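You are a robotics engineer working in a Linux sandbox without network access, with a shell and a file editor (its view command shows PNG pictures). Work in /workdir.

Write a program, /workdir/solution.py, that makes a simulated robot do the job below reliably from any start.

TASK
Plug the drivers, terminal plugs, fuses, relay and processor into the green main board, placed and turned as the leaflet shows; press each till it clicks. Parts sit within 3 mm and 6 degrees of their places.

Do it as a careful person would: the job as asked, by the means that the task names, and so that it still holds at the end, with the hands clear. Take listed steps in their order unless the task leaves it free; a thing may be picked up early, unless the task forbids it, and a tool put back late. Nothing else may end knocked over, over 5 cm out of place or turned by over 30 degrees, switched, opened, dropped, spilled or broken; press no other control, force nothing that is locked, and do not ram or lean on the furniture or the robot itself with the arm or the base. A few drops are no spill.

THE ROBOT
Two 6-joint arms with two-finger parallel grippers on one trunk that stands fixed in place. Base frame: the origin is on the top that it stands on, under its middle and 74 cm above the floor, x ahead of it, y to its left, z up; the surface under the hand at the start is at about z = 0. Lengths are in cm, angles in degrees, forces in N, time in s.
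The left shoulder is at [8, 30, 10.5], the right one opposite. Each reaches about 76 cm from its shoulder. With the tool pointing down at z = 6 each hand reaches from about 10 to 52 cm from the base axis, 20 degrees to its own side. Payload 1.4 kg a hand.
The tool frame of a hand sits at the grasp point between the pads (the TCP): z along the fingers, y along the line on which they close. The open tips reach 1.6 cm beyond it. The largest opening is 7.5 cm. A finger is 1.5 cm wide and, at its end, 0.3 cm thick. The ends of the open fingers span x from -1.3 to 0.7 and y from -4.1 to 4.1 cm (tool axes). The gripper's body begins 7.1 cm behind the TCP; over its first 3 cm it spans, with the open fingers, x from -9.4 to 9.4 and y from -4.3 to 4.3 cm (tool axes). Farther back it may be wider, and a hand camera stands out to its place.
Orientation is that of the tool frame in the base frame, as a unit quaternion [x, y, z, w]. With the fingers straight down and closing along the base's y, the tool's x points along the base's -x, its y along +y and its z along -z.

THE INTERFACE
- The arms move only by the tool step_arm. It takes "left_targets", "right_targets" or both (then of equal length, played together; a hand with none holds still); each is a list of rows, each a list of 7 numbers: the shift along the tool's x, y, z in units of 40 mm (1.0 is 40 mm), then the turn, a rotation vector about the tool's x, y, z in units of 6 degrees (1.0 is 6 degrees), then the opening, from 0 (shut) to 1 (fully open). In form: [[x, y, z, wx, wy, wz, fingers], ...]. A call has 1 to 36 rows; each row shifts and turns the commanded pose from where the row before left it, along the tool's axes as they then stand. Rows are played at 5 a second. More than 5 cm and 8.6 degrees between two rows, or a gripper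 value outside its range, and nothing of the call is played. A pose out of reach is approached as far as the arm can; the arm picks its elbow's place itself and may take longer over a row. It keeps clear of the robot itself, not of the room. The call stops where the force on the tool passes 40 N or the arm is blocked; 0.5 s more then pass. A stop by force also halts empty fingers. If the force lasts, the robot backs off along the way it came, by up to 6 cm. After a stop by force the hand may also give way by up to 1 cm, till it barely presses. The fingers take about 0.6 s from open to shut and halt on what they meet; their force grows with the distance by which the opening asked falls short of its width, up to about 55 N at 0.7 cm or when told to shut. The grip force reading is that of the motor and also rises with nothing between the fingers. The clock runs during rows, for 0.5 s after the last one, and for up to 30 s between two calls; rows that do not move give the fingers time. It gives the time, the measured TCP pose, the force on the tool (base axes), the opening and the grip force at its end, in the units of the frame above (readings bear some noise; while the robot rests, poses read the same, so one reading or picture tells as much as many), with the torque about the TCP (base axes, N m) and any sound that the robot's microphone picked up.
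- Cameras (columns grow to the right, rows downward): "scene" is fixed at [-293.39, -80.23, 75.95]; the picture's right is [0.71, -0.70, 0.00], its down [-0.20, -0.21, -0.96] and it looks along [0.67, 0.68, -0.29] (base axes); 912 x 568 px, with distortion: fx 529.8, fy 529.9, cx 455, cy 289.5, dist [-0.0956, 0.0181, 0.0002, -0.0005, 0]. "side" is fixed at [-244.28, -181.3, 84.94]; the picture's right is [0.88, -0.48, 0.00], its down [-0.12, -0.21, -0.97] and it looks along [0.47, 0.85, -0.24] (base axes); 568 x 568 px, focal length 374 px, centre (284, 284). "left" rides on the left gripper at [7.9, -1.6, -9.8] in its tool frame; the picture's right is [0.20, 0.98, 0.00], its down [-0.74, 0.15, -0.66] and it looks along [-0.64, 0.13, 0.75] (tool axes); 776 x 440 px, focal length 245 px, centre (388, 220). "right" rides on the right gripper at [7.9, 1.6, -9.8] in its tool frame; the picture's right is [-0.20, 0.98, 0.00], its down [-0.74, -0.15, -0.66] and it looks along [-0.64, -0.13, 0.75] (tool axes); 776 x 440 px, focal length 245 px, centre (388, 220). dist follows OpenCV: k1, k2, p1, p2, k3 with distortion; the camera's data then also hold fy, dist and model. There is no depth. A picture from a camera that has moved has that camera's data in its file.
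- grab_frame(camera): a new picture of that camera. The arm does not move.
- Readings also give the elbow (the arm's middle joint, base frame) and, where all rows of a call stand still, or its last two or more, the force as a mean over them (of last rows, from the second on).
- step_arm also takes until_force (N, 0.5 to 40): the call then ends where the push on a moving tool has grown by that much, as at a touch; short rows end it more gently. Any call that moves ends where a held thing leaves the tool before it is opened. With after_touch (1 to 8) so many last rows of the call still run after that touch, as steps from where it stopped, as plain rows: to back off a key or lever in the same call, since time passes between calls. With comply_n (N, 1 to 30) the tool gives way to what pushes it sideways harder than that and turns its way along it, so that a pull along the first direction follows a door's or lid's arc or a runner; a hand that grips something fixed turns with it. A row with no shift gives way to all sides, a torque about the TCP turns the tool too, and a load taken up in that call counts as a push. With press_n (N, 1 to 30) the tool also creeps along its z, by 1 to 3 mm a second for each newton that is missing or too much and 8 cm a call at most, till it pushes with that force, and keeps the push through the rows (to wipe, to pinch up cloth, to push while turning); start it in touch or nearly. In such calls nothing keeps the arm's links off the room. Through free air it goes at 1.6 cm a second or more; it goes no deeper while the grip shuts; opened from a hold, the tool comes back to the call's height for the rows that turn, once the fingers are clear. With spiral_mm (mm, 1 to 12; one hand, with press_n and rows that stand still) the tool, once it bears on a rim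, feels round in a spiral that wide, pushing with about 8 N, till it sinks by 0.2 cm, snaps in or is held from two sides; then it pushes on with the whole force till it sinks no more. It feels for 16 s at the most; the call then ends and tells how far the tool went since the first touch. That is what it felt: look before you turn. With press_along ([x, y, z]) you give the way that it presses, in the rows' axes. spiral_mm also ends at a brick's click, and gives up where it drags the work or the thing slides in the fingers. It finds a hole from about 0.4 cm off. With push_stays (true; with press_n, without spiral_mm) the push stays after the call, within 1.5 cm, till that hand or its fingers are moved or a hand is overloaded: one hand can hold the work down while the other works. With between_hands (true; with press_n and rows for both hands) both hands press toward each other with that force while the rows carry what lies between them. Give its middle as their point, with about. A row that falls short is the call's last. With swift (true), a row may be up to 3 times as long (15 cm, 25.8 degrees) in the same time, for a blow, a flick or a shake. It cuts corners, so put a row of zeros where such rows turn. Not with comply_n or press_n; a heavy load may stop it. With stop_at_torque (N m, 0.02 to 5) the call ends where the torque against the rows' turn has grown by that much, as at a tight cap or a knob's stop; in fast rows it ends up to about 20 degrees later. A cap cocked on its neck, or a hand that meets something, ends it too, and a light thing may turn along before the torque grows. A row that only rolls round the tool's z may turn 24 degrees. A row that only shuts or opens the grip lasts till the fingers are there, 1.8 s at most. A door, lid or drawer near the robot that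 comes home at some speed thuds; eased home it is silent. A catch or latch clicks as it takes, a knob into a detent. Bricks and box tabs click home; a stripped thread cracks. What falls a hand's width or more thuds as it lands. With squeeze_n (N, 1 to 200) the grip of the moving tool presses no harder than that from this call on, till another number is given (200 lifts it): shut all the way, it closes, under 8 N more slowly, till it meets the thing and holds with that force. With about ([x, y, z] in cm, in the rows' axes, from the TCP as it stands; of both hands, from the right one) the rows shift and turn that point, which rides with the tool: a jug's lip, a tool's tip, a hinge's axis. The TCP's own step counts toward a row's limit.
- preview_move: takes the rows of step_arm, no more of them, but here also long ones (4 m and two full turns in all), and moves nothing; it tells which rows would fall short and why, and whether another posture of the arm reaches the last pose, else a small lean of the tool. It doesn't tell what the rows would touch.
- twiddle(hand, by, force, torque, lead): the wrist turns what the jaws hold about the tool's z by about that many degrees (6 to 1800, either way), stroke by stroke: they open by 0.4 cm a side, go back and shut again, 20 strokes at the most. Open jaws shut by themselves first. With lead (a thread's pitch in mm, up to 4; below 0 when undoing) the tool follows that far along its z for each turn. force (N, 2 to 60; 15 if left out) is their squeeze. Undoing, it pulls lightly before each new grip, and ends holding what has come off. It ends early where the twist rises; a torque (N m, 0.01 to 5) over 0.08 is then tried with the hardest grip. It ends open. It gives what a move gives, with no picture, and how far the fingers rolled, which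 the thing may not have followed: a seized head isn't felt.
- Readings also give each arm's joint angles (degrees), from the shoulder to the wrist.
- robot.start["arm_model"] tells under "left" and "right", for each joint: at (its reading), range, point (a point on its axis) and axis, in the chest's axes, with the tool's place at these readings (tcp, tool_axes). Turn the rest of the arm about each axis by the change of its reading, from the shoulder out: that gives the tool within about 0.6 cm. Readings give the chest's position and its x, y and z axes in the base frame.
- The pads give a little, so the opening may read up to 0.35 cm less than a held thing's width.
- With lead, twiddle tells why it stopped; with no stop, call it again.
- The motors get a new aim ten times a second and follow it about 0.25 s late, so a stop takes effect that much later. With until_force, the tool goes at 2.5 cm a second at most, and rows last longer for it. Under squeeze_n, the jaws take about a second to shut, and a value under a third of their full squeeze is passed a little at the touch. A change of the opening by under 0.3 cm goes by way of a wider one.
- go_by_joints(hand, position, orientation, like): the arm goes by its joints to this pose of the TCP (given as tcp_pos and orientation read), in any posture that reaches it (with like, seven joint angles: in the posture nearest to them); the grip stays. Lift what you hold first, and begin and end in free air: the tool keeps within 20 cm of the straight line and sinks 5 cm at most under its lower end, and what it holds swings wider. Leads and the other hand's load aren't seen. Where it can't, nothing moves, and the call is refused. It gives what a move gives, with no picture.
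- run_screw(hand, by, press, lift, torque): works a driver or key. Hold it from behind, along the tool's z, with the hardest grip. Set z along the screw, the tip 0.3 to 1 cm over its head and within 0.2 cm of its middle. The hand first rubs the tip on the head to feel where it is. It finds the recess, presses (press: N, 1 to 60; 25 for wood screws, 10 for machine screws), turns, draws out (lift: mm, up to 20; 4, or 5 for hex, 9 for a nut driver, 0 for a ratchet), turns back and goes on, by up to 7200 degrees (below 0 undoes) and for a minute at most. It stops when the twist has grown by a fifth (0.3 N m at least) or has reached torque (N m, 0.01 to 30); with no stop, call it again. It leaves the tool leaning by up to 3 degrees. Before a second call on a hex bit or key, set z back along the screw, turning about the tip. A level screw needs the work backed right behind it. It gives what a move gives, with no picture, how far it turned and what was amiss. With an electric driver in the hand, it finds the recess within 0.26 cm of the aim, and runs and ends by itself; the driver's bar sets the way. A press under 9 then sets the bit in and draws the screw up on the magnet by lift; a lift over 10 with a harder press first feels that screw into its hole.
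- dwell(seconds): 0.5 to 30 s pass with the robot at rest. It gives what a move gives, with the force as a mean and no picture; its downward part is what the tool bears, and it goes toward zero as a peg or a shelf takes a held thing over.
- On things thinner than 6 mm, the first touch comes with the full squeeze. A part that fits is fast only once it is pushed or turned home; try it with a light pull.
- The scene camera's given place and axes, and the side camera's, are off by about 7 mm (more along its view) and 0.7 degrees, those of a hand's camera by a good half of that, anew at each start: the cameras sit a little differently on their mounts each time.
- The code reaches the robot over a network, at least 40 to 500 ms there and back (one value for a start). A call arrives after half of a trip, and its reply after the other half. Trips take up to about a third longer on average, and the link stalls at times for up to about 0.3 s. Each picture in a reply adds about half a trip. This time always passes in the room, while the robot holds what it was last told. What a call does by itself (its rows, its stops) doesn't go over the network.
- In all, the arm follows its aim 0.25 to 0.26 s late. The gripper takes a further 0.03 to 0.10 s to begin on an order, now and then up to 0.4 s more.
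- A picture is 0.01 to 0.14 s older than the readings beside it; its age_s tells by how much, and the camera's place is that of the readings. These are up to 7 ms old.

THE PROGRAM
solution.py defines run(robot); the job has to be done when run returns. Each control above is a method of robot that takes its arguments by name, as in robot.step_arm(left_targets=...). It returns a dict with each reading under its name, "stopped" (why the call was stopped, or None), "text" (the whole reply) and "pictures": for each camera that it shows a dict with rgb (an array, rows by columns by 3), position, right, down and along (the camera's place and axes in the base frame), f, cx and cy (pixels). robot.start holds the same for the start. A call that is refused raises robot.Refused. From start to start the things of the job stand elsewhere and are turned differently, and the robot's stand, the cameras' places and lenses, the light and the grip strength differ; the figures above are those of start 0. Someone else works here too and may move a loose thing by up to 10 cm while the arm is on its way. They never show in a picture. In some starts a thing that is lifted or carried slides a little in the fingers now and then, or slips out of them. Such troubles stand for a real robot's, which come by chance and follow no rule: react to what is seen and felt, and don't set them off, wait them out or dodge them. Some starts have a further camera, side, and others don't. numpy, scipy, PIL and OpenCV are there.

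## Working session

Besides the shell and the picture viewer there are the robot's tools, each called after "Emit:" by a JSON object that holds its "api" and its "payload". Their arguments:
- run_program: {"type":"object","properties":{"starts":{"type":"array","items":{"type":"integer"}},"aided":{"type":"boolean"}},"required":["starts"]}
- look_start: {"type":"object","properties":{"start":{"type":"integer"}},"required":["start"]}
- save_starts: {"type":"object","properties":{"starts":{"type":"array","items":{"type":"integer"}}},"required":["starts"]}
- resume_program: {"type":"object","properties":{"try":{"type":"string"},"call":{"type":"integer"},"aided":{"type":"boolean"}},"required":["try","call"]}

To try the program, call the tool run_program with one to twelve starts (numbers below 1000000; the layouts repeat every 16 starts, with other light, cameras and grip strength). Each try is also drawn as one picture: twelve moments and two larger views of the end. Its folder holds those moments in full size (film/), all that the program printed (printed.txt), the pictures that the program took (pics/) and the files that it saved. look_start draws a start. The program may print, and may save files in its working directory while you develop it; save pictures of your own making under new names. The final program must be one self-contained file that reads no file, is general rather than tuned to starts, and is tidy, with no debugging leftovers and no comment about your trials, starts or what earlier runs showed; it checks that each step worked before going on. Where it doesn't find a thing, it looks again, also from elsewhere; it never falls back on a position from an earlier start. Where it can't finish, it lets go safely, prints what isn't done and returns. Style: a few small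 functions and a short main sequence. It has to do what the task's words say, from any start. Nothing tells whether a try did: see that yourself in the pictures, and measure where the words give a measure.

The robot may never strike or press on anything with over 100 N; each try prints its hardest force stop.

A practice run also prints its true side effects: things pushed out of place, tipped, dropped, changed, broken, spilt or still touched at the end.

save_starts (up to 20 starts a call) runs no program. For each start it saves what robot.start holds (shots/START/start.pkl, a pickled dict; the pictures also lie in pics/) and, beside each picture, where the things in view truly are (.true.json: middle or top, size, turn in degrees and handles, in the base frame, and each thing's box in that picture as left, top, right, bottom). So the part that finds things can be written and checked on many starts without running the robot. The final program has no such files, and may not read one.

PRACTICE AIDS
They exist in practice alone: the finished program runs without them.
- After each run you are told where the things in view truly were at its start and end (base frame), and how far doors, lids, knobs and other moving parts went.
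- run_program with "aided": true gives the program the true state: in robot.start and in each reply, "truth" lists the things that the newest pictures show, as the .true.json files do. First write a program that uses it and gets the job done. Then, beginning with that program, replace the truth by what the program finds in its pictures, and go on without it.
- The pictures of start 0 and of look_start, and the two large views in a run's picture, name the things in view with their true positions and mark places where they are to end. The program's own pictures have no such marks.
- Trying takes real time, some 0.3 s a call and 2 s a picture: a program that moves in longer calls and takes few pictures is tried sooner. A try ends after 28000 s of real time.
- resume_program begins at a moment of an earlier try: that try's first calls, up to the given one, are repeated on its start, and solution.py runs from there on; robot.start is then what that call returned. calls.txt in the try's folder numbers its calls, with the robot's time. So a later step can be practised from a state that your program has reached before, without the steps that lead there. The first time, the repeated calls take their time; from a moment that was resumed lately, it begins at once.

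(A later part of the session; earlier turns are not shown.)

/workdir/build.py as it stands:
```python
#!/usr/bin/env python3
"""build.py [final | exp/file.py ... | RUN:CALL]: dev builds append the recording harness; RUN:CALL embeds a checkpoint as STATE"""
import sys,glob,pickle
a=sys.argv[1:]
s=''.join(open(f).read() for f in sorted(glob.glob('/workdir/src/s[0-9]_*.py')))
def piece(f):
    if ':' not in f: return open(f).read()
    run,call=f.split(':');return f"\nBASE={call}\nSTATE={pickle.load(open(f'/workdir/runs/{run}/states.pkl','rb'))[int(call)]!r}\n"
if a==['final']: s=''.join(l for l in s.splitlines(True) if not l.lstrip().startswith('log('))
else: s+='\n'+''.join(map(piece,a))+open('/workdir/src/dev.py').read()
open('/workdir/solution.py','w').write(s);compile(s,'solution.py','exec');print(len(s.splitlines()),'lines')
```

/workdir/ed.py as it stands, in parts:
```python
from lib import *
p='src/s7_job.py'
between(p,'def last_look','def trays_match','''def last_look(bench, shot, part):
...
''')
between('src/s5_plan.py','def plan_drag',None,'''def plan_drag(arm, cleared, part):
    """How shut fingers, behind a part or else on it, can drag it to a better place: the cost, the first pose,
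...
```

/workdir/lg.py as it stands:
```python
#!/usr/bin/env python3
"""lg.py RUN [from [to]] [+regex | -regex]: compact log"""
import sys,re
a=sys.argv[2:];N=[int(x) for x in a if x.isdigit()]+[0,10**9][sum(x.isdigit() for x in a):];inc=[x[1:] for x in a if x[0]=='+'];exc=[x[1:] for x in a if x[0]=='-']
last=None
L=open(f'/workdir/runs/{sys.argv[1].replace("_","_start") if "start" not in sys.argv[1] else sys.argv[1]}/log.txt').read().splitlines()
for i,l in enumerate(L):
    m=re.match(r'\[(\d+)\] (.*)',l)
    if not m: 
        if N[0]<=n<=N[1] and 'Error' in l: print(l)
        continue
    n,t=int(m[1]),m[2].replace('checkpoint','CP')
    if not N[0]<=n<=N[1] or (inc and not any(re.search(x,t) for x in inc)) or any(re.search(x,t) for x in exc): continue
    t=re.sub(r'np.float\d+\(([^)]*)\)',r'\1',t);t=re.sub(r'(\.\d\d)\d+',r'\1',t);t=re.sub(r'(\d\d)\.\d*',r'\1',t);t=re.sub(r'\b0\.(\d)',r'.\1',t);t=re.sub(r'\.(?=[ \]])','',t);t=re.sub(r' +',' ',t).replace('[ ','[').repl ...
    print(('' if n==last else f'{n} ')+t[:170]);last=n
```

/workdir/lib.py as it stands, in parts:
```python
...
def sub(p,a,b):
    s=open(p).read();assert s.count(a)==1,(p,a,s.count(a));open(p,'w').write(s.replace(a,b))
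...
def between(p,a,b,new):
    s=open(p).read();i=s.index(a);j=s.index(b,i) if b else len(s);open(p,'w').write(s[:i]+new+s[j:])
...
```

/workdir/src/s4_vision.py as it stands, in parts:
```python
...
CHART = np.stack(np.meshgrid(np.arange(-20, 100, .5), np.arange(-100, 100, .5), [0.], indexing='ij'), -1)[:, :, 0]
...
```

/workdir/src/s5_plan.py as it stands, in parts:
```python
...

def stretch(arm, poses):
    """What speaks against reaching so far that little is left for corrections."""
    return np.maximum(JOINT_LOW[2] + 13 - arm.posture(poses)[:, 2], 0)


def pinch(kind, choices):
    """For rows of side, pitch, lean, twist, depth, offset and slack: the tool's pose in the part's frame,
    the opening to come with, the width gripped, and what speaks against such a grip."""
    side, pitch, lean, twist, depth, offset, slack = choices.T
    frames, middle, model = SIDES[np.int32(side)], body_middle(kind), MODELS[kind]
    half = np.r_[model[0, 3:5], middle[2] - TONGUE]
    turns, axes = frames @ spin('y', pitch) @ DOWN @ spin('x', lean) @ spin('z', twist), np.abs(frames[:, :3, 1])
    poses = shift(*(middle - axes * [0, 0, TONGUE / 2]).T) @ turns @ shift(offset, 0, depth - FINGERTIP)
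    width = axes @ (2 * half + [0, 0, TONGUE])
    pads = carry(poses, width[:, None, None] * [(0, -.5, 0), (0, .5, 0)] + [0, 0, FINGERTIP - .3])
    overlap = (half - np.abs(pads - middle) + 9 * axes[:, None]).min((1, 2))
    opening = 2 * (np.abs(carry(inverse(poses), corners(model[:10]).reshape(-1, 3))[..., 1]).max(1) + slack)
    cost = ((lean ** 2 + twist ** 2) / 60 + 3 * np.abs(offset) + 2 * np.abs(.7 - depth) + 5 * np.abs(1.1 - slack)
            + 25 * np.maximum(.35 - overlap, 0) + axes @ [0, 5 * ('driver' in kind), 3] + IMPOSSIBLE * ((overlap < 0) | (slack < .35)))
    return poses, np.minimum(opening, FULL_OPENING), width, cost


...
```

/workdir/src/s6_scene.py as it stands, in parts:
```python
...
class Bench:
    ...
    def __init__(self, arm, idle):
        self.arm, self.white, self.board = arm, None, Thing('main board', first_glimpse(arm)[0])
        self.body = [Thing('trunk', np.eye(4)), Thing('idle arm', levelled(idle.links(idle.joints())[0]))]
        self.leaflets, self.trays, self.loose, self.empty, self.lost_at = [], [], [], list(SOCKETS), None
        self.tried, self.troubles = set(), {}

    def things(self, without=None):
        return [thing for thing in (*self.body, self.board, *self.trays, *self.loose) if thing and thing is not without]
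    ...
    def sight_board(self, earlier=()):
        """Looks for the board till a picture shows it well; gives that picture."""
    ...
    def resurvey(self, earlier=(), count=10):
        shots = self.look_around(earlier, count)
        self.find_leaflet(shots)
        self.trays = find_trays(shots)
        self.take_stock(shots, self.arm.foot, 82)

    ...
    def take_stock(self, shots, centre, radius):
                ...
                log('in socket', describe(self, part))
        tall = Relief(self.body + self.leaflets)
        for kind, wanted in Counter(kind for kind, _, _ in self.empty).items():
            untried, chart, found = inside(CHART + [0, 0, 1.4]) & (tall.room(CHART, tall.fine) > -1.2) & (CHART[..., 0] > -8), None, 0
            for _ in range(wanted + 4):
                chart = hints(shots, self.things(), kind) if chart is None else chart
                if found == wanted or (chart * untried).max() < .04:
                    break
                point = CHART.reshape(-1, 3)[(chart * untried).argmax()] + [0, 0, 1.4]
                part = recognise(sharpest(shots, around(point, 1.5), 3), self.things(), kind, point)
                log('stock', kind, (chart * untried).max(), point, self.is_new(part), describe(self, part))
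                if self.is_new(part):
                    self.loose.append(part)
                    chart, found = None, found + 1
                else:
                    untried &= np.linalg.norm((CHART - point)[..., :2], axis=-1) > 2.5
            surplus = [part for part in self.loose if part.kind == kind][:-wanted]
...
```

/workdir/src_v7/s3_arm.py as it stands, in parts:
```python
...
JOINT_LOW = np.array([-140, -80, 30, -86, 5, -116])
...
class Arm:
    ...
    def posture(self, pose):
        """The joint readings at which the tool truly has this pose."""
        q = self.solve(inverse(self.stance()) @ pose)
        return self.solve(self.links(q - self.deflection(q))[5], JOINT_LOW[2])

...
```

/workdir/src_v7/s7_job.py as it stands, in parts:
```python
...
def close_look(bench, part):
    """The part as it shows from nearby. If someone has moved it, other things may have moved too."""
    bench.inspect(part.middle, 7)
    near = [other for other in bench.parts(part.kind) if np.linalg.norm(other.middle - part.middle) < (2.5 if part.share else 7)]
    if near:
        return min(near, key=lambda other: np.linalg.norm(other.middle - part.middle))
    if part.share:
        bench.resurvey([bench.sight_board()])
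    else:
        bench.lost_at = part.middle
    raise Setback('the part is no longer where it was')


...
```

```bash
cd /workdir && export OMP_NUM_THREADS=1 && cat > e.py <<'E'
from lib import *
between('src/s5_plan.py','def stretch(','\n\ndef pinch','''def stretch(arm, poses):
    """What speaks against reaching so far that little is left for corrections, the more with the wrist bent."""
    q = arm.posture(poses)
    return np.maximum(JOINT_LOW[2] + 13 - q[:, 2], 0) * (1 + np.maximum(q[:, 3] - 70, 0) / 2)
''')
p='src/s6_scene.py'
sub(p,"        self.tried, self.troubles = set(), {}\n","""        self.tried, self.troubles = set(), {}
        self.odds = np.clip((84 - np.linalg.norm(CHART - arm.foot, axis=-1)) / 12, .2, 1)
""")
sub(p,"[(chart * untried).argmax()]","[(chart * untried * self.odds).argmax()]")
sub('src/s7_job.py',"""    if part.share:
        bench.resurvey([bench.sight_board()])
""","""    if part.share:
        bench.odds[np.linalg.norm(CHART - part.middle, axis=-1) < 5] = .3
        bench.resurvey([bench.sight_board()])
""")
E
python3 - < e.py; ./build.py && /usr/bin/time -v timeout 575 python3 fake.py 043_73 2>&1 | grep -E "plugged|Maximum res|real|Error|Not done"; cat fake.py | head -60
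```

```text
1857 lines
"""fake.py RUN_N [events]: smoke test of solution.py in a kinematic world drawn by its own renderer. events: drop=call board=call"""
import lib
from lib import *
d=state(sys.argv[1].replace('_','_start'),sorted(pickle.load(open(f"runs/{sys.argv[1].replace('_','_start')}/states.pkl",'rb')))[1]);EV=dict((a.split('=')[0],int(a.split('=')[1])) for a in sys.argv[2:])
COL=dict(red=(200,40,40),orange=(240,120,30),yellow=(230,200,40),green=(50,170,60),blue=(40,80,200),purple=(80,50,120),black=(25,25,25),slate=(50,50,55),plate=(90,90,90),metal=(190,190,190),white=(230,230,230),gold=(150,120,40),wood=(110,90,50),pcb=(30,80,50),teal=(80,115,130),table=(150,150,150),paper=(220,220,220))
LUT=np.array([np.array(COL[p])*s for p in PAINTS for s in(.6,.8,1)]+[(150,150,150)])
class Fake:
    class Refused(Exception): pass
    def __init__(s):
        s.start=pickle.load(open(f"shots/{int(sys.argv[1].split('_')[1])%16}/start.pkl",'rb'));s.r={k:v for k,v in s.start.items() if k!='pictures'};s.arms={h:Arm(s,h) for h in('left','right')};s.n=0;s.held=None;s.snapped=False
        s.board=Thing(*d['board'][:2]);s.big=[Thing(*t[:2]) for t in d['lists']['trays']];s.parts=[grounded(Thing(*t[:2]),Relief(s.big)) for t in d['lists']['loose']]
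    def reply(s,h,text=''):
        a=s.arms[h];s.n+=1;s.r.update({h+'_tcp_pos':a.aim[:3,3].tolist(),h+'_orientation':Rotation.from_matrix(a.aim[:3,:3]).as_quat().tolist(),'text':text,'stopped':None});a.reply=s.r;return dict(s.r,pictures={})
    def go_by_joints(s,hand,position,orientation,like=None): return s.reply(hand)
    def step_arm(s,**k):
        h=list(k)[0].split('_')[0];a=s.arms[h];text='';assert len(k[h+'_targets'])<=36
        for row in k[h+'_targets']:
            assert np.linalg.norm(row[:3])<1.25 and np.linalg.norm(row[3:6])<1.43 and 0<=row[6]<=1,row
            w=row[6]*7.5
            if w>0: s.held=None
            elif not s.held and s.r[h+'_grip_width']>0:
                p=min(s.parts,key=lambda p:np.linalg.norm(p.middle-a.tool()[:3,3]));q=Thing(p.kind,inverse(a.tool())@p.pose)
                if np.linalg.norm(q.middle-[0,0,1.3])<1.8: s.held=p,squared(q);s.snapped=False
            a.aim=a.aim@from_vector(np.array(row[:6])*[4,4,4,6,6,6]);s.r['t']+=.2;s.r[h+'_grip_width']=np.ptp(s.held[1].corners[0,:,1]) if s.held else w
            if s.held:
                p=s.held[0];p.pose=a.tool(a.solve(a.aim))@s.held[1].pose
                for _,x,y in SOCKETS:
                    if distance(p.pose,s.board.pose@shift(x,y,SEAT))<.9 and s.snapped is False: text='heard: snap';s.snapped=shift(x,y,SEAT)@spin('z',90*round(heading((inverse(s.board.pose)@p.pose)[:3,0])/90))
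                if s.snapped is not False: p.pose=s.board.pose@s.snapped;p.seat=s.snapped
        r=s.reply(h,text)
        if s.held and s.snapped is not False:
            aim=a.aim;a.aim=a.links(a.posture(s.held[0].pose@inverse(s.held[1].pose)))[5];r=s.reply(h,text);a.aim=aim
        elif s.held and s.n>EV.get('drop',1e9): del EV['drop'];p=s.held[0];p.pose=shift(*p.middle[:2]+[1,2])@layings(p.kind)[0][1];s.held=None;r[h+'_grip_width']=s.r[h+'_grip_width']=0;r['stopped']='it fell'
        if s.n>EV.get('board',1e9):
            del EV['board'];s.board.pose=shift(3,-4)@s.board.pose@spin('z',8)
            for p in s.parts: p.pose=s.board.pose@p.seat if hasattr(p,'seat') else p.pose
        return r
    def grab_frame(s,camera):
        a=s.arms[camera];c=a.reading()@a.given_mount;rgb=np.uint8(blur(np.float32(LUT[render([s.board,*s.big,*s.parts],a.tool()@a.mount())[1]]),.8))
        return dict(text='',pictures={camera:dict(rgb=rgb,position=c[:3,3],right=c[:3,0],down=c[:3,1],along=c[:3,2])})
G={};exec(compile(open('solution.py').read(),'/workdir/solution.py','exec'),G);F=Fake();os.makedirs('runs/000_start0',exist_ok=True);os.chdir('runs/000_start0')
if 'only' in EV: G['assemble']=lambda b:[G['fill'](b,SOCKETS[i]) for i in (0,12,15)]
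G['run'](F)
```

```bash
cd /workdir && export OMP_NUM_THREADS=1 && echo "import resource;print('peak MB',resource.getrusage(0).ru_maxrss//1024)" >> fake.py && timeout 575 python3 fake.py 043_73 2>&1 | tail -4
```

```text
Not done: the plug for socket 6; something is in the way of the hand
15 of 16 parts are plugged in.
real 526 s, cpu 526 s
peak MB 253
```

```bash
cd /workdir && ./sm.py 000 | cut -c1-900; ./lg.py 000_0 0 60 '+stock.*True' | cut -c1-170 | head -20
```

```text
== 000_start0 17 sockets t 1106.8000000001146  
  1plu@1 RRPIc | 6plu@164 PLPLP(213:something-way)...LP(256:something-way)...LP(296:something-way)...LP(336:something-way) | 7red@336 LPIc | 16pro@634 PIcccccccccccccccc | 17plu@686 P(701:something-way)...LP(742:something-way)...LP(782:something-way)...LP(822:something-way)..LP(858:something-way)...LP(898:something-way)...LP(939:something-way)...LP(979:something-way)..LP(1015:something-way)L
37 stock plug .29 [45 -64 1.4] True plug at [45 -64 1.14] r 52 up [.08 .27 .96] yaw 74 sh .98 cv .95
stock plug .26 [43 -47 1.4] True plug at [43 -47 1.53] r 41 up [-.06 .22 .97] yaw 65 sh .99 cv .89
stock plug .24 [28 -47 1.4] True plug at [28 -47 .73] r 29 up [.02 1 -.03] yaw -171 sh .88 cv .92
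stock plug .23 [42 -36 1.4] True plug at [42 -36 1.16] r 37 up [.01 -.01 1] yaw -47 sh .98 cv .70
stock plug .23 [35 -42 1.4] True plug at [35 -42 1.14] r 32 up [0 0 1] yaw 1 sh .99 cv .65
stock plug .23 [35 -51 1.4] True plug at [34 -50 2.18] r 35 up [.02 0 1] yaw 59 sh .83 cv .65
stock red driver .3 [27 -12 1.4] True red driver at [26 -12 2.12] r 27 up [.01 0 1] yaw -105 sh .94 cv .68
stock red driver .29 [12 -1 1.4] True red driver at [12 -1.56 1.55] r 29 up [.53 .33 .78] yaw -97 sh .97 cv .70
stock red driver .27 [40 -9.5 1.4] True red driver at [40 -10 1.81] r 40 up [-.5 .52 .69] yaw 116 sh .98 cv .58
stock blue driver .31 [23 -5.5 1.4] True blue driver at [23 -6.22 2.1] r 29 up [0 .02 1] yaw 9 sh .92 cv .74
stock blue driver .31 [11 -12 1.4] True blue driver at [11 -11 1.48] r 19 up [0 .35 .94] yaw 36 sh .98 cv .55
stock blue driver .29 [43 -1.5 1.4] True blue driver at [43 -1.26 1.08] r 47 up [.04 0 1] yaw 168 sh .97 cv .55
stock yellow fuse .25 [39 -27 1.4] True yellow fuse at [39 -27 .4] r 34 up [.02 -1 0] yaw 143 sh .98 cv 1.32
stock orange fuse .27 [33 -6.5 1.4] True orange fuse at [33 -7.18 1.38] r 36 up [0 1 .04] yaw -170 sh .99 cv 1.39
stock relay .29 [11 -59 1.4] True relay at [11 -59 1.46] r 30 up [0 0 1] yaw 83 sh .99 cv .68
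stock processor .33 [22 -65 1.4] True processor at [21 -68 .85] r 41 up [0 0 1] yaw -70 sh .98 cv .27
41 stock plug .21 [28 -47 1.4] True plug at [28 -47 .81] r 29 up [0 1 0] yaw -171 sh .86 cv .65
stock plug .2 [34 -50 1.4] True plug at [34 -50 2.19] r 35 up [.01 0 1] yaw 58 sh .92 cv .65
```

```bash
cd /workdir && ./lg.py 000_0 164 215 '-upset|False' | cut -c1-170 | head -50
```

```text
164 check .98 [-.01 0 0 .1 .22 -.04] plug at [29 -37 3.19] r 25 up [0 0 1] yaw -90 sh .00 cv .00
CP 164 t=198 ('plug', 11, 5.8)
grip 41 1.1 [1 87 0 0 .15 0 1.1] tilt 3.0 [-42 12 115 51 93 38]
168 stock plug .25 [28 -47 1.4] True plug at [28 -47 .79] r 29 up [.01 1 -.01] yaw -171 sh .88 cv .91
grip 41 1.1 [1 87 0 0 .15 0 1.1] tilt 3.0 [-42 12 115 51 93 38]
170 last look [-.01 .02 .06 -.25 -.04 -.64] plug at [28 -47 .85] r 29 up [0 1 -0] yaw -171 sh .88 cv .83
172 at grip [0 0 0 0 0 0]
175 hold [.02 .01 .01] moved .02 share .91 width 2.17 yaw -171 sh .91 cv .64
CP 175 t=210 ('plug', 11, 5.8)
seat [300] True [-17 87 45 136 107 -1]
rest 40 up [0 1 0] [40 -20] [15 26 96 56 91 15]
177 hold [-.01 0 0] moved .0 share .98 width 2.17 yaw -90 sh .98 cv .64
181 laid plug at [39 -20 .79] r 35 up [0 1 0] yaw -90 sh .00 cv .00
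CP 181 t=216 ('plug', 11, 5.8)
grip 30 5.83 [4 129 0 0 -.15 0 1.1] tilt 51 [-3 22 110 51 39 -94]
185 stock plug .25 [39 -20 1.4] True plug at [39 -20 .79] r 35 up [0 1 0] yaw -90 sh .99 cv .91
grip 30 5.83 [4 129 0 0 -.15 0 1.1] tilt 51 [-3 22 110 52 39 -94]
187 last look [-.01 -.06 .02 -.24 -.23 -1.02] plug at [39 -20 .81] r 35 up [0 1 -0] yaw -91 sh .97 cv .62
189 at grip [0 0 0 0 0 0]
192 hold [.01 .01 .02] moved .02 share .87 width 1.78 yaw -90 sh .87 cv .29
CP 192 t=228 ('plug', 11, 5.8)
seat [300] True [-32 90 31 150 71 -89]
rest 23 up [1 0 0] [31 10] [76 35 97 36 127 -108]
194 hold [-.01 -.01 .01] moved .01 share .99 width 1.78 yaw 54 sh .99 cv .30
198 laid plug at [31 9.4 1.08] r 47 up [1 0 0] yaw 90 sh .00 cv .00
CP 198 t=238 ('plug', 11, 5.8)
grip 9.46 4.44 [0 42 0 0 -.3 0 1.1] tilt 48 [48 21 114 6 60 -30]
202 stock plug .22 [31 9 1.4] True plug at [31 9.41 1.1] r 47 up [1 0 0] yaw 25 sh .99 cv .72
grip 9.46 4.44 [0 42 0 0 -.3 0 1.1] tilt 48 [48 21 114 5 60 -30]
204 last look [-.02 .01 .02 -.04 .19 .39] plug at [30 9.42 1.11] r 47 up [1 0 0] yaw 13 sh .99 cv .55
206 at grip [0 0 0 -.01 .01 0]
209 hold [0 0 -0] moved .0 share .99 width 1.34 yaw 84 sh .99 cv .35
CP 209 t=255 ('plug', 11, 5.8)
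seat [4.77] True [-50 37 92 85 65 32]
211 hold [0 0 -0] moved .0 share .99 width 1.34 yaw -90 sh .99 cv .36
sight [.34 .28 3.4 5.1 -6.16 0] 1.0 plug at [29 -42 6.58] r 27 up [.11 .09 .99] yaw -90 sh .99 cv .35
212 SAYS heard: snap
213 SETBACK something is in the way of the hand 
CP 213 t=263 ('plug', 11, 5.8)
seat [16] True [-50 37 92 85 65 32]
```

```bash
cd /workdir && export OMP_NUM_THREADS=1 && ./build.py final && python3 unused.py; python3 -m py_compile solution.py && grep -n -E "log\(|checkpoint|truth|open\(|pickle|traceback" solution.py; awk 'length>150' solution.py | wc -l; rm -rf src_v8 && cp -r src src_v8
```

```text
1762 lines
unused def run
undefined {'setback'}
778:    colours = np.log(colours + 25.)
818:        image = np.log(crop(shot.rgb, window) + np.float32(20))
2
```

Emit:
{"api": "run_program", "payload": {"starts": [64,65,66,67,69,71,74,76,77,102]}}

```text
start 64: the program ran to its end; ended at 1749 s after 777 calls; force stops 0; side effects: none; picture: runs/044_start64/film.png
truly, at the start (base frame, cm): green main board middle [39.7, 21.1, 1.4], turned 133.0 degrees; motor driver middle [43.5, 45.5, 1.2], turned -7.0 degrees; motor driver middle [54.9, 29.8, 1.2], turned -103.0 degrees; motor driver middle [45.9, 34.3, 1.2], turned -149.0 degrees; motor driver middle [75.9, 38.9, 1.2], turned -29.0 degrees; motor driver middle [73.5, 32.0, 1.2], turned 137.0 degrees; motor driver middle [71.1, 40.8, 1.1], turned 171.0 degrees; terminal plug middle [60.2, 14.3, 0.7], turned -49.0 degrees; plug-in fuse middle [55.5, 11.6, 0.4], turned 167.0 degrees; plug-in fuse middle [66.2, 35.2, 1.8], turned -55.0 degrees; power relay middle [15.8, 10.0, 2.6], turned 153.0 degrees; processor module middle [12.0, 14.4, 1.0], turned -156.0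 degrees; drive unit parts board middle [59.2, 39.1, 1.0], turned -135.0 degrees; drive unit parts board middle [23.1, 3.0, 1.0], turned -135.0 degrees; drive unit leaflet middle [62.1, -2.1, 13.3], turned -133.0 degrees
truly, at the end (base frame, cm): green main board middle [39.7, 21.1, 1.4], turned 133.0 degrees; processor module middle [37.2, 30.8, 3.1], turned 132.0 degrees; drive unit parts board middle [59.2, 39.1, 1.0], turned -135.0 degrees; drive unit parts board middle [23.1, 3.0, 1.0], turned -135.0 degrees; drive unit leaflet middle [62.1, -2.1, 13.3], turned -133.0 degrees
truly, parts that move: brown mailer left inner wall turns from 90 (shut) to 0 (open) degrees: 0 at the start, 0 to 0 on the way, 0 at the end; brown mailer left front ear turns from 90 (shut) to 0 (open) degrees: -0 at the start, -0 to -0 on the way, -0 at the end
16 of 16 parts are plugged in.

start 65: the program ran to its end; ended at 1330 s after 557 calls; force stops 0; side effects: none; picture: runs/044_start65/film.png
truly, at the start (base frame, cm): green main board middle [38.1, 23.1, 1.4], turned -138.0 degrees; motor driver middle [60.0, 54.7, 1.2], turned 166.0 degrees; motor driver middle [35.6, 40.1, 1.2], turned 134.0 degrees; motor driver middle [51.1, 53.2, 1.2], turned 14.0 degrees; terminal plug middle [46.6, 8.0, 1.3], turned -44.0 degrees; terminal plug middle [37.3, -2.9, 1.3], turned -157.0 degrees; terminal plug middle [32.6, -7.8, 1.3], turned 93.0 degrees; plug-in fuse middle [64.4, 25.7, 1.1], turned 177.0 degrees; plug-in fuse middle [60.1, 24.7, 0.4], turned -31.0 degrees; power relay middle [40.1, 5.9, 1.6], turned -81.0 degrees; drive unit parts board middle [23.1, 3.0, 1.0], turned -135.0 degrees; drive unit leaflet middle [68.5, 3.8, 13.3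], turned -134.0 degrees
truly, at the end (base frame, cm): green main board middle [38.1, 23.1, 1.4], turned -138.0 degrees; motor driver middle [36.7, 21.4, 3.2], turned 42.0 degrees; motor driver middle [43.3, 27.3, 3.2], turned 42.0 degrees; motor driver middle [30.2, 15.4, 3.2], turned 42.0 degrees; motor driver middle [46.5, 30.2, 3.2], turned -138.0 degrees; motor driver middle [33.5, 18.4, 3.2], turned 42.0 degrees; motor driver middle [40.0, 24.3, 3.2], turned 42.0 degrees; terminal plug middle [50.1, 26.2, 3.2], turned -138.0 degrees; plug-in fuse middle [42.9, 34.0, 3.4], turned 42.0 degrees; plug-in fuse middle [38.9, 30.3, 3.4], turned -137.0 degrees; power relay middle [34.3, 26.2, 3.6], turned -138.0 degrees; processor module middle [28.3, 20.8, 3.0], turned -138.0 degrees; drive unit parts board middle [23.1, 3.0, 1.0], turned -135.0 degrees; drive unit parts board middle [59.2, 39.1, 1.0], turned -135.0 degrees; drive unit leaflet middle [68.5, 3.8, 13.3], turned -134.0 degrees
truly, parts that move: brown mailer left front ear turns from 90 (shut) to 0 (open) degrees: -0 at the start, -0 to -0 on the way, -0 at the end; brown mailer left inner wall turns from 90 (shut) to 0 (open) degrees: 0 at the start, 0 to 0 on the way, 0 at the end; brown mailer left outer wall turns from 90 (shut) to 0 (open) degrees: -0 at the start, -0 to -0 on the way, -0 at the end; brown mailer left back ear turns from 90 (shut) to 0 (open) degrees: 0 at the start, 0 to 0 on the way, 0 at the end; brown mailer left lid wing turns from 90 (shut) to 0 (open) degrees: 0 at the start, 0 to 0 on the way, 0 at the end; brown mailer back wall turns from 90 (shut) to 0 (open) degrees: -0 at the start, -0 to -0 on the way, -0 at the end; brown mailer front wall turns from 90 (shut)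 to 0 (open) degrees: 0 at the start, 0 to 0 on the way, 0 at the end; brown mailer tuck flap turns from 90 (shut) to 0 (open) degrees: -0 at the start, -0 to -0 on the way, -0 at the end
16 of 16 parts are plugged in.

start 66: the program ran to its end; ended at 1408 s after 574 calls; force stops 0; side effects: none; picture: runs/044_start66/film.png
truly, at the start (base frame, cm): green main board middle [41.0, 21.5, 1.4], turned -136.0 degrees; motor driver middle [50.9, 13.6, 1.2], turned 143.0 degrees; motor driver middle [64.5, 19.1, 1.2], turned 67.0 degrees; motor driver middle [73.9, 29.6, 1.2], turned 25.0 degrees; motor driver middle [51.9, 48.3, 2.2], turned 155.0 degrees; motor driver middle [39.2, 43.1, 1.2], turned 113.0 degrees; terminal plug middle [45.5, 0.4, 1.3], turned -145.0 degrees; terminal plug middle [49.1, 2.8, 1.3], turned -20.0 degrees; terminal plug middle [34.6, 39.7, 1.3], turned -110.0 degrees; plug-in fuse middle [70.9, 40.3, 0.4], turned -32.0 degrees; plug-in fuse middle [58.3, 19.1, 0.4], turned -20.0 degrees; power relay middle [14.3, -6.1, 1.6], turned 77.0 degrees; processor module middle [29.2, 33.9, 1.0], turned 100.0 degrees; drive unit parts board middle [59.2, 38.2, 1.0], turned -134.0 degrees; drive unit parts board middle [28.0, -2.0, 1.0], turned -134.0 degrees; drive unit leaflet middle [60.4, -4.1, 13.3], turned -136.0 degrees
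truly, at the end (base frame, cm): green main board middle [41.0, 21.5, 1.4], turned -136.0 degrees; motor driver middle [39.7, 19.7, 3.2], turned 44.0 degrees; motor driver middle [33.3, 13.6, 3.2], turned 45.0 degrees; motor driver middle [46.0, 25.7, 3.2], turned 44.0 degrees; motor driver middle [42.9, 22.7, 3.2], turned 43.0 degrees; motor driver middle [36.5, 16.6, 3.2], turned -137.0 degrees; terminal plug middle [46.6, 18.8, 3.2], turned -136.0 degrees; terminal plug middle [40.2, 12.7, 3.2], turned -136.0 degrees; terminal plug middle [37.0, 9.6, 3.2], turned -136.0 degrees; terminal plug middle [43.4, 15.7, 3.2], turned -136.0 degrees; terminal plug middle [53.0, 24.9, 3.2], turned -136.0 degrees; terminal plug middle [49.8, 21.8, 3.2], turned -136.0 degrees; power relay middle [37.1, 24.3, 3.6], turned -136.0 degrees; processor module middle [31.3, 18.9, 3.0], turned -136.0 degrees; drive unit parts board middle [28.0, -2.0, 1.0], turned -134.0 degrees; drive unit leaflet middle [60.4, -4.1, 13.3], turned -136.0 degrees
truly, parts that move: brown mailer left outer wall turns from 90 (shut) to 0 (open) degrees: -0 at the start, -0 to -0 on the way, -0 at the end; brown mailer left front ear turns from 90 (shut) to 0 (open) degrees: -0 at the start, -0 to -0 on the way, -0 at the end; brown mailer left inner wall turns from 90 (shut) to 0 (open) degrees: 0 at the start, 0 to 0 on the way, 0 at the end; brown mailer lid turns from 90 (shut) to 0 (open) degrees: -0 at the start, -0 to -0 on the way, -0 at the end; brown mailer back wall turns from 90 (shut) to 0 (open) degrees: -0 at the start, -0 to -0 on the way, -0 at the end; brown mailer left lid wing turns from 90 (shut) to 0 (open) degrees: 0 at the start, 0 to 0 on the way, 0 at the end; brown mailer front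 wall turns from 90 (shut) to 0 (open) degrees: 0 at the start, 0 to 0 on the way, 0 at the end; brown mailer tuck flap turns from 90 (shut) to 0 (open) degrees: -0 at the start, -0 to -0 on the way, -0 at the end
16 of 16 parts are plugged in.

start 67: the program ran to its end; ended at 1859 s after 729 calls; force stops 0; side effects: none; picture: runs/044_start67/film.png
truly, at the start (base frame, cm): green main board middle [26.7, 34.0, 1.4], turned 134.0 degrees; motor driver middle [56.0, 59.0, 1.2], turned -49.0 degrees; motor driver middle [50.4, 30.5, 1.2], turned 45.0 degrees; motor driver middle [51.9, 61.9, 1.2], turned -129.0 degrees; motor driver middle [40.9, 39.1, 1.2], turned 21.0 degrees; terminal plug middle [25.4, -5.9, 1.3], turned 64.0 degrees; plug-in fuse middle [58.5, 28.0, 0.4], turned 28.0 degrees; power relay middle [41.2, 12.2, 1.6], turned -52.0 degrees; processor module middle [42.4, 21.9, 1.0], turned 17.0 degrees; drive unit parts board middle [14.0, 9.7, 1.0], turned -143.0 degrees; drive unit parts board middle [52.1, 46.2, 1.0], turned -135.0 degrees; drive unit leaflet middle [54.7, 7.1, 13.3], turned -134.0 degrees
truly, at the end (base frame, cm): green main board middle [26.7, 34.0, 1.4], turned 134.0 degrees; motor driver middle [21.8, 38.4, 3.2], turned 134.0 degrees; motor driver middle [18.7, 41.6, 3.2], turned -46.0 degrees; terminal plug middle [14.9, 37.8, 3.2], turned 134.0 degrees; processor module middle [24.0, 43.6, 3.0], turned 135.0 degrees; drive unit parts board middle [52.1, 46.2, 1.0], turned -135.0 degrees; drive unit parts board middle [14.0, 9.7, 1.0], turned -143.0 degrees; drive unit leaflet middle [54.7, 7.1, 13.3], turned -134.0 degrees
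truly, parts that move: brown mailer left outer wall turns from 90 (shut) to 0 (open) degrees: -0 at the start, -0 to -0 on the way, -0 at the end; brown mailer left inner wall turns from 90 (shut) to 0 (open) degrees: 0 at the start, 0 to 0 on the way, 0 at the end
16 of 16 parts are plugged in.

start 69: the program ran to its end; ended at 1349 s after 555 calls; force stops 0; side effects: none; picture: runs/044_start69/film.png
truly, at the start (base frame, cm): green main board middle [31.6, 23.5, 1.4], turned -135.0 degrees; motor driver middle [58.3, 33.0, 2.2], turned -134.0 degrees; motor driver middle [45.3, 19.9, 1.2], turned 102.0 degrees; motor driver middle [50.2, 13.6, 1.2], turned -166.0 degrees; motor driver middle [43.1, 53.9, 1.2], turned -43.0 degrees; terminal plug middle [35.7, 2.3, 1.3], turned 107.0 degrees; terminal plug middle [11.2, -2.3, 2.3], turned 71.0 degrees; plug-in fuse middle [70.0, 39.8, 0.4], turned 36.0 degrees; plug-in fuse middle [57.4, 24.6, 0.8], turned 71.0 degrees; power relay middle [13.4, -9.1, 1.6], turned 75.0 degrees; processor module middle [40.4, 10.2, 1.0], turned -173.0 degrees; drive unit parts board middle [51.4, 39.4, 1.0], turned -130.0 degrees; drive unit parts board middle [16.1, 3.0, 1.0], turned -135.0 degrees; drive unit leaflet middle [55.9, -2.2, 13.3], turned -137.0 degrees
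truly, at the end (base frame, cm): green main board middle [31.6, 23.5, 1.4], turned -135.0 degrees; motor driver middle [30.3, 21.7, 3.2], turned 45.0 degrees; motor driver middle [36.5, 27.9, 3.2], turned -136.0 degrees; motor driver middle [27.2, 18.6, 3.2], turned 45.0 degrees; motor driver middle [39.7, 31.0, 3.2], turned -135.0 degrees; motor driver middle [33.5, 24.8, 3.2], turned -136.0 degrees; motor driver middle [24.1, 15.5, 3.2], turned -135.0 degrees; terminal plug middle [43.5, 27.2, 3.2], turned -135.0 degrees; terminal plug middle [40.4, 24.1, 3.2], turned -135.0 degrees; terminal plug middle [37.2, 21.0, 3.2], turned -135.0 degrees; terminal plug middle [34.2, 17.9, 3.2], turned -136.0 degrees; terminal plug middle [31.0, 14.8, 3.2], turned -135.0 degrees; plug-in fuse middle [35.9, 34.6, 3.4], turned 45.0 degrees; power relay middle [27.6, 26.4, 3.6], turned -136.0 degrees; processor module middle [22.0, 20.7, 3.0], turned -135.0 degrees; drive unit parts board middle [16.1, 3.0, 1.0], turned -135.0 degrees
16 of 16 parts are plugged in.

start 71: the program ran to its end; ended at 1356 s after 590 calls; force stops 0; side effects: none; picture: runs/044_start71/film.png
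truly, at the start (base frame, cm): green main board middle [29.2, 30.2, 1.4], turned 137.0 degrees; motor driver middle [72.3, 28.4, 1.2], turned 3.0 degrees; motor driver middle [51.7, 48.6, 2.2], turned -168.0 degrees; motor driver middle [66.3, 32.3, 2.2], turned -149.0 degrees; motor driver middle [55.2, 19.2, 1.2], turned -169.0 degrees; motor driver middle [44.1, 40.4, 1.2], turned 73.0 degrees; motor driver middle [49.9, 33.5, 1.2], turned -127.0 degrees; terminal plug middle [41.7, 1.0, 1.3], turned 29.0 degrees; terminal plug middle [14.3, 3.5, 2.3], turned -16.0 degrees; terminal plug middle [35.0, -2.8, 2.3], turned -166.0 degrees; terminal plug middle [30.1, -1.5, 2.3], turned -47.0 degrees; terminal plug middle [42.5, -3.3, 1.3], turned -147.0 degrees; terminal plug middle [13.2, -2.1, 1.3], turned 91.0 degrees; plug-in fuse middle [66.1, 25.8, 0.9], turned 171.0 degrees; plug-in fuse middle [71.2, 48.6, 0.4], turned 148.0 degrees; power relay middle [11.7, 14.2, 1.6], turned 110.0 degrees
truly, at the end (base frame, cm): green main board middle [29.2, 30.2, 1.4], turned 137.0 degrees; motor driver middle [27.2, 31.3, 3.2], turned -43.0 degrees; motor driver middle [37.0, 22.4, 3.2], turned 138.0 degrees; motor driver middle [20.8, 37.3, 3.2], turned 136.0 degrees; motor driver middle [33.8, 25.4, 3.2], turned 137.0 degrees; motor driver middle [30.5, 28.4, 3.2], turned 137.0 degrees; motor driver middle [24.0, 34.3, 3.2], turned -43.0 degrees; terminal plug middle [23.6, 27.4, 3.2], turned 137.0 degrees; terminal plug middle [30.1, 21.4, 3.2], turned 137.0 degrees; terminal plug middle [20.4, 30.3, 3.2], turned 137.0 degrees; terminal plug middle [33.3, 18.4, 3.2], turned 137.0 degrees; terminal plug middle [17.1, 33.3, 3.2], turned 137.0 degrees; terminal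 plug middle [26.9, 24.4, 3.2], turned 137.0 degrees; plug-in fuse middle [40.4, 26.4, 3.4], turned 137.0 degrees; plug-in fuse middle [36.4, 30.0, 3.4], turned 139.0 degrees; power relay middle [31.8, 34.2, 3.6], turned 137.0 degrees
16 of 16 parts are plugged in.

start 74: the program ran to its end; ended at 1488 s after 660 calls; force stops 0; side effects: none; picture: runs/044_start74/film.png
truly, at the start (base frame, cm): green main board middle [32.6, 28.3, 1.4], turned -52.0 degrees; motor driver middle [71.9, 27.8, 1.2], turned 118.0 degrees; motor driver middle [54.7, 56.0, 1.2], turned 90.0 degrees; motor driver middle [53.1, 40.2, 2.2], turned -75.0 degrees; motor driver middle [50.6, 30.3, 1.1], turned -19.0 degrees; terminal plug middle [41.4, -1.6, 1.3], turned 1.0 degrees; terminal plug middle [47.2, 9.0, 1.3], turned 108.0 degrees; plug-in fuse middle [75.5, 30.2, 0.4], turned 16.0 degrees; plug-in fuse middle [63.4, 30.9, 1.4], turned 89.0 degrees; power relay middle [26.3, -4.1, 2.6], turned -1.0 degrees; processor module middle [32.4, -10.5, 1.1], turned -18.0 degrees; drive unit parts board middle [23.9, 1.3, 1.0], turned -135.0 degrees; drive unit leaflet middle [72.1, 6.8, 13.3], turned -137.0 degrees
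truly, at the end (base frame, cm): green main board middle [32.7, 28.3, 1.4], turned -52.0 degrees; motor driver middle [26.2, 37.2, 3.2], turned -52.0 degrees; motor driver middle [34.3, 26.8, 3.2], turned 129.0 degrees; motor driver middle [37.0, 23.3, 3.2], turned 128.0 degrees; motor driver middle [28.9, 33.7, 3.2], turned -52.0 degrees; motor driver middle [39.8, 19.9, 3.2], turned -52.0 degrees; motor driver middle [31.6, 30.2, 3.2], turned 128.0 degrees; terminal plug middle [33.1, 37.0, 3.2], turned -52.0 degrees; terminal plug middle [30.4, 40.5, 3.2], turned -52.0 degrees; terminal plug middle [44.0, 23.2, 3.2], turned -52.0 degrees; terminal plug middle [35.9, 33.6, 3.2], turned -52.0 degrees; terminal plug middle [38.6, 30.2, 3.2], turned -52.0 degrees; terminal plug middle [41.3, 26.7, 3.2], turned -52.0 degrees; plug-in fuse middle [25.5, 29.5, 3.4], turned 128.0 degrees; power relay middle [29.4, 24.7, 3.6], turned -52.0 degrees; processor module middle [34.4, 18.4, 3.0], turned -52.0 degrees
truly, parts that move: brown mailer left inner wall turns from 90 (shut) to 0 (open) degrees: 0 at the start, 0 to 0 on the way, 0 at the end; brown mailer front wall turns from 90 (shut) to 0 (open) degrees: 0 at the start, 0 to 0 on the way, 0 at the end; brown mailer left outer wall turns from 90 (shut) to 0 (open) degrees: -0 at the start, -0 to -0 on the way, -0 at the end; brown mailer back wall turns from 90 (shut) to 0 (open) degrees: -0 at the start, -0 to -0 on the way, -0 at the end; brown mailer left lid wing turns from 90 (shut) to 0 (open) degrees: 0 at the start, 0 to 0 on the way, 0 at the end; brown mailer lid turns from 90 (shut) to 0 (open) degrees: -0 at the start, -0 to -0 on the way, -0 at the end; brown mailer tuck flap turns from 90 (shut) to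 0 (open) degrees: -0 at the start, -0 to -0 on the way, -0 at the end
16 of 16 parts are plugged in.

start 76: the program ran to its end; ended at 2464 s after 857 calls; force stops 1, the hardest at 40 N; side effects: none; picture: runs/044_start76/film.png
truly, at the start (base frame, cm): green main board middle [32.1, -36.4, 1.4], turned 52.0 degrees; terminal plug middle [59.5, -27.3, 1.3], turned -32.0 degrees; terminal plug middle [39.9, -58.0, 1.3], turned -32.0 degrees; terminal plug middle [53.2, -22.5, 1.3], turned 134.0 degrees; terminal plug middle [50.1, -19.0, 1.3], turned -5.0 degrees; terminal plug middle [69.8, -50.3, 1.3], turned -134.0 degrees; power relay middle [64.2, -53.9, 1.6], turned -93.0 degrees; processor module middle [43.8, -62.7, 1.0], turned 47.0 degrees; drive unit parts board middle [53.5, -44.5, 1.0], turned -43.0 degrees; drive unit parts board middle [17.5, -11.5, 1.0], turned -45.0 degrees
truly, at the end (base frame, cm): green main board middle [32.1, -36.4, 1.4], turned 52.0 degrees; motor driver middle [25.1, -44.8, 3.2], turned -127.0 degrees; motor driver middle [33.2, -34.4, 3.2], turned -127.0 degrees; motor driver middle [30.5, -37.9, 3.2], turned 53.0 degrees; motor driver middle [27.8, -41.4, 3.2], turned -128.0 degrees; motor driver middle [35.8, -30.9, 3.2], turned 52.0 degrees; terminal plug middle [20.8, -41.6, 3.2], turned 53.0 degrees; terminal plug middle [26.2, -34.6, 3.2], turned 52.0 degrees; terminal plug middle [23.5, -38.1, 3.2], turned 53.0 degrees; plug-in fuse middle [32.6, -43.6, 3.4], turned 53.0 degrees; power relay middle [36.4, -38.7, 3.6], turned 52.0 degrees; processor module middle [41.3, -32.3, 3.0], turned 53.0 degrees; drive unit parts board middle [53.5, -44.5, 1.0], turned -43.0 degrees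; drive unit leaflet middle [63.9, -13.6, 13.3], turned -44.0 degrees; drive unit parts board middle [17.5, -11.6, 1.0], turned -45.0 degrees
truly, parts that move: brown mailer left inner wall turns from 90 (shut) to 0 (open) degrees: 0 at the start, 0 to 0 on the way, 0 at the end; brown mailer left front ear turns from 90 (shut) to 0 (open) degrees: -0 at the start, -0 to -0 on the way, -0 at the end; brown mailer lid turns from 90 (shut) to 0 (open) degrees: -0 at the start, -0 to -0 on the way, -0 at the end
16 of 16 parts are plugged in.

start 77: the program ran to its end; ended at 1394 s after 619 calls; force stops 0; side effects: none; picture: runs/044_start77/film.png
truly, at the start (base frame, cm): green main board middle [22.4, -40.6, 1.4], turned 60.0 degrees; motor driver middle [16.1, -11.9, 2.2], turned 61.0 degrees; motor driver middle [34.3, -6.3, 1.1], turned -177.0 degrees; motor driver middle [30.4, -13.3, 1.2], turned 141.0 degrees; motor driver middle [43.8, -13.5, 1.2], turned 64.0 degrees; terminal plug middle [37.3, -53.2, 1.3], turned 46.0 degrees; terminal plug middle [48.4, -30.7, 1.3], turned -149.0 degrees; terminal plug middle [47.1, -37.8, 0.7], turned -118.0 degrees; terminal plug middle [64.6, -50.8, 1.3], turned 84.0 degrees; plug-in fuse middle [40.4, -20.4, 0.4], turned -154.0 degrees; plug-in fuse middle [37.3, -22.6, 0.4], turned 38.0 degrees; power relay middle [43.4, -62.9, 1.6], turned -89.0 degrees; processor module middle [61.9, -56.5, 1.0], turned 154.0 degrees; drive unit parts board middle [17.5, -11.5, 1.0], turned -45.0 degrees; drive unit parts board middle [53.5, -47.6, 1.0], turned -45.0 degrees; drive unit leaflet middle [55.4, -6.3, 13.3], turned -45.0 degrees
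truly, at the end (base frame, cm): green main board middle [22.4, -40.6, 1.4], turned 60.0 degrees; motor driver middle [18.7, -46.1, 3.2], turned 60.0 degrees; motor driver middle [23.1, -38.5, 3.2], turned -120.0 degrees; motor driver middle [20.9, -42.3, 3.2], turned 60.0 degrees; motor driver middle [16.5, -49.9, 3.2], turned 60.0 degrees; motor driver middle [25.3, -34.7, 3.2], turned -120.0 degrees; terminal plug middle [11.8, -47.3, 3.2], turned 60.0 degrees; terminal plug middle [14.0, -43.4, 3.2], turned 60.0 degrees; terminal plug middle [16.2, -39.6, 3.2], turned 60.0 degrees; terminal plug middle [18.4, -35.8, 3.2], turned 60.0 degrees; plug-in fuse middle [21.1, -52.4, 3.4], turned 60.0 degrees; plug-in fuse middle [23.8, -47.7, 3.4], turned 60.0 degrees; power relay middle [26.9, -42.3, 3.6], turned 61.0 degrees; processor module middle [30.9, -35.4, 3.0], turned 60.0 degrees; drive unit parts board middle [53.5, -47.6, 1.0], turned -45.0 degrees; drive unit parts board middle [17.4, -11.5, 1.0], turned -45.0 degrees
truly, parts that move: brown mailer left inner wall turns from 90 (shut) to 0 (open) degrees: 0 at the start, 0 to 0 on the way, 0 at the end; brown mailer left outer wall turns from 90 (shut) to 0 (open) degrees: -0 at the start, -0 to -0 on the way, -0 at the end; brown mailer left front ear turns from 90 (shut) to 0 (open) degrees: -0 at the start, -0 to -0 on the way, -0 at the end; brown mailer front wall turns from 90 (shut) to 0 (open) degrees: 0 at the start, 0 to 0 on the way, 0 at the end; brown mailer left back ear turns from 90 (shut) to 0 (open) degrees: 0 at the start, 0 to 0 on the way, 0 at the end; brown mailer left lid wing turns from 90 (shut) to 0 (open) degrees: 0 at the start, 0 to 0 on the way, 0 at the end; brown mailer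 back wall turns from 90 (shut) to 0 (open) degrees: -0 at the start, -0 to -0 on the way, -0 at the end; brown mailer lid turns from 90 (shut) to 0 (open) degrees: -0 at the start, -0 to -0 on the way, -0 at the end
16 of 16 parts are plugged in.

start 102: the program ran to its end; ended at 1251 s after 596 calls; force stops 0; side effects: none; picture: runs/044_start102/film.png
truly, at the start (base frame, cm): green main board middle [25.7, -31.0, 1.4], turned -90.0 degrees; motor driver middle [42.8, -30.7, 1.2], turned 78.0 degrees; terminal plug middle [44.8, -63.3, 1.3], turned -62.0 degrees; terminal plug middle [39.6, -63.1, 2.3], turned -33.0 degrees; terminal plug middle [38.3, -44.9, 1.3], turned -118.0 degrees; terminal plug middle [38.5, -33.4, 1.3], turned -68.0 degrees; plug-in fuse middle [43.6, -18.6, 0.4], turned -143.0 degrees; power relay middle [23.2, -47.5, 2.0], turned 78.0 degrees; processor module middle [23.1, -67.5, 1.0], turned -82.0 degrees; drive unit parts board middle [29.2, -56.5, 1.0], turned -90.0 degrees; drive unit parts board middle [29.2, -5.5, 1.0], turned -90.0 degrees; stock carton middle [33.2, -64.0, -30.5], turned 0.0 degrees
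truly, at the end (base frame, cm): green main board middle [25.7, -31.0, 1.4], turned -90.0 degrees; motor driver middle [26.1, -42.0, 3.2], turned 90.0 degrees; motor driver middle [26.1, -37.6, 3.2], turned 90.0 degrees; terminal plug middle [31.5, -37.6, 3.2], turned -90.0 degrees; terminal plug middle [31.5, -42.0, 3.2], turned -90.0 degrees; power relay middle [20.9, -31.8, 3.6], turned -90.0 degrees; processor module middle [20.9, -39.8, 3.0], turned -90.0 degrees; drive unit parts board middle [29.2, -56.5, 1.0], turned -90.0 degrees; drive unit leaflet middle [60.4, -32.6, 13.3], turned -89.0 degrees; drive unit parts board middle [29.2, -5.4, 1.0], turned -90.0 degrees
truly, parts that move: brown mailer left lid wing turns from 90 (shut) to 0 (open) degrees: 0 at the start, 0 to 0 on the way, 0 at the end; brown mailer front wall turns from 90 (shut) to 0 (open) degrees: 0 at the start, 0 to 0 on the way, 0 at the end; brown mailer left outer wall turns from 90 (shut) to 0 (open) degrees: -0 at the start, -0 to -0 on the way, -0 at the end; brown mailer back wall turns from 90 (shut) to 0 (open) degrees: -0 at the start, -0 to -0 on the way, -0 at the end; brown mailer lid turns from 90 (shut) to 0 (open) degrees: -0 at the start, -0 to -0 on the way, -0 at the end; brown mailer left inner wall turns from 90 (shut) to 0 (open) degrees: 0 at the start, 0 to 0 on the way, 0 at the end; brown mailer tuck flap turns from 90 (shut) to 0 (open) degrees: -0 at the start, -0 to -0 on the way, -0 at the end
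16 of 16 parts are plugged in.
```

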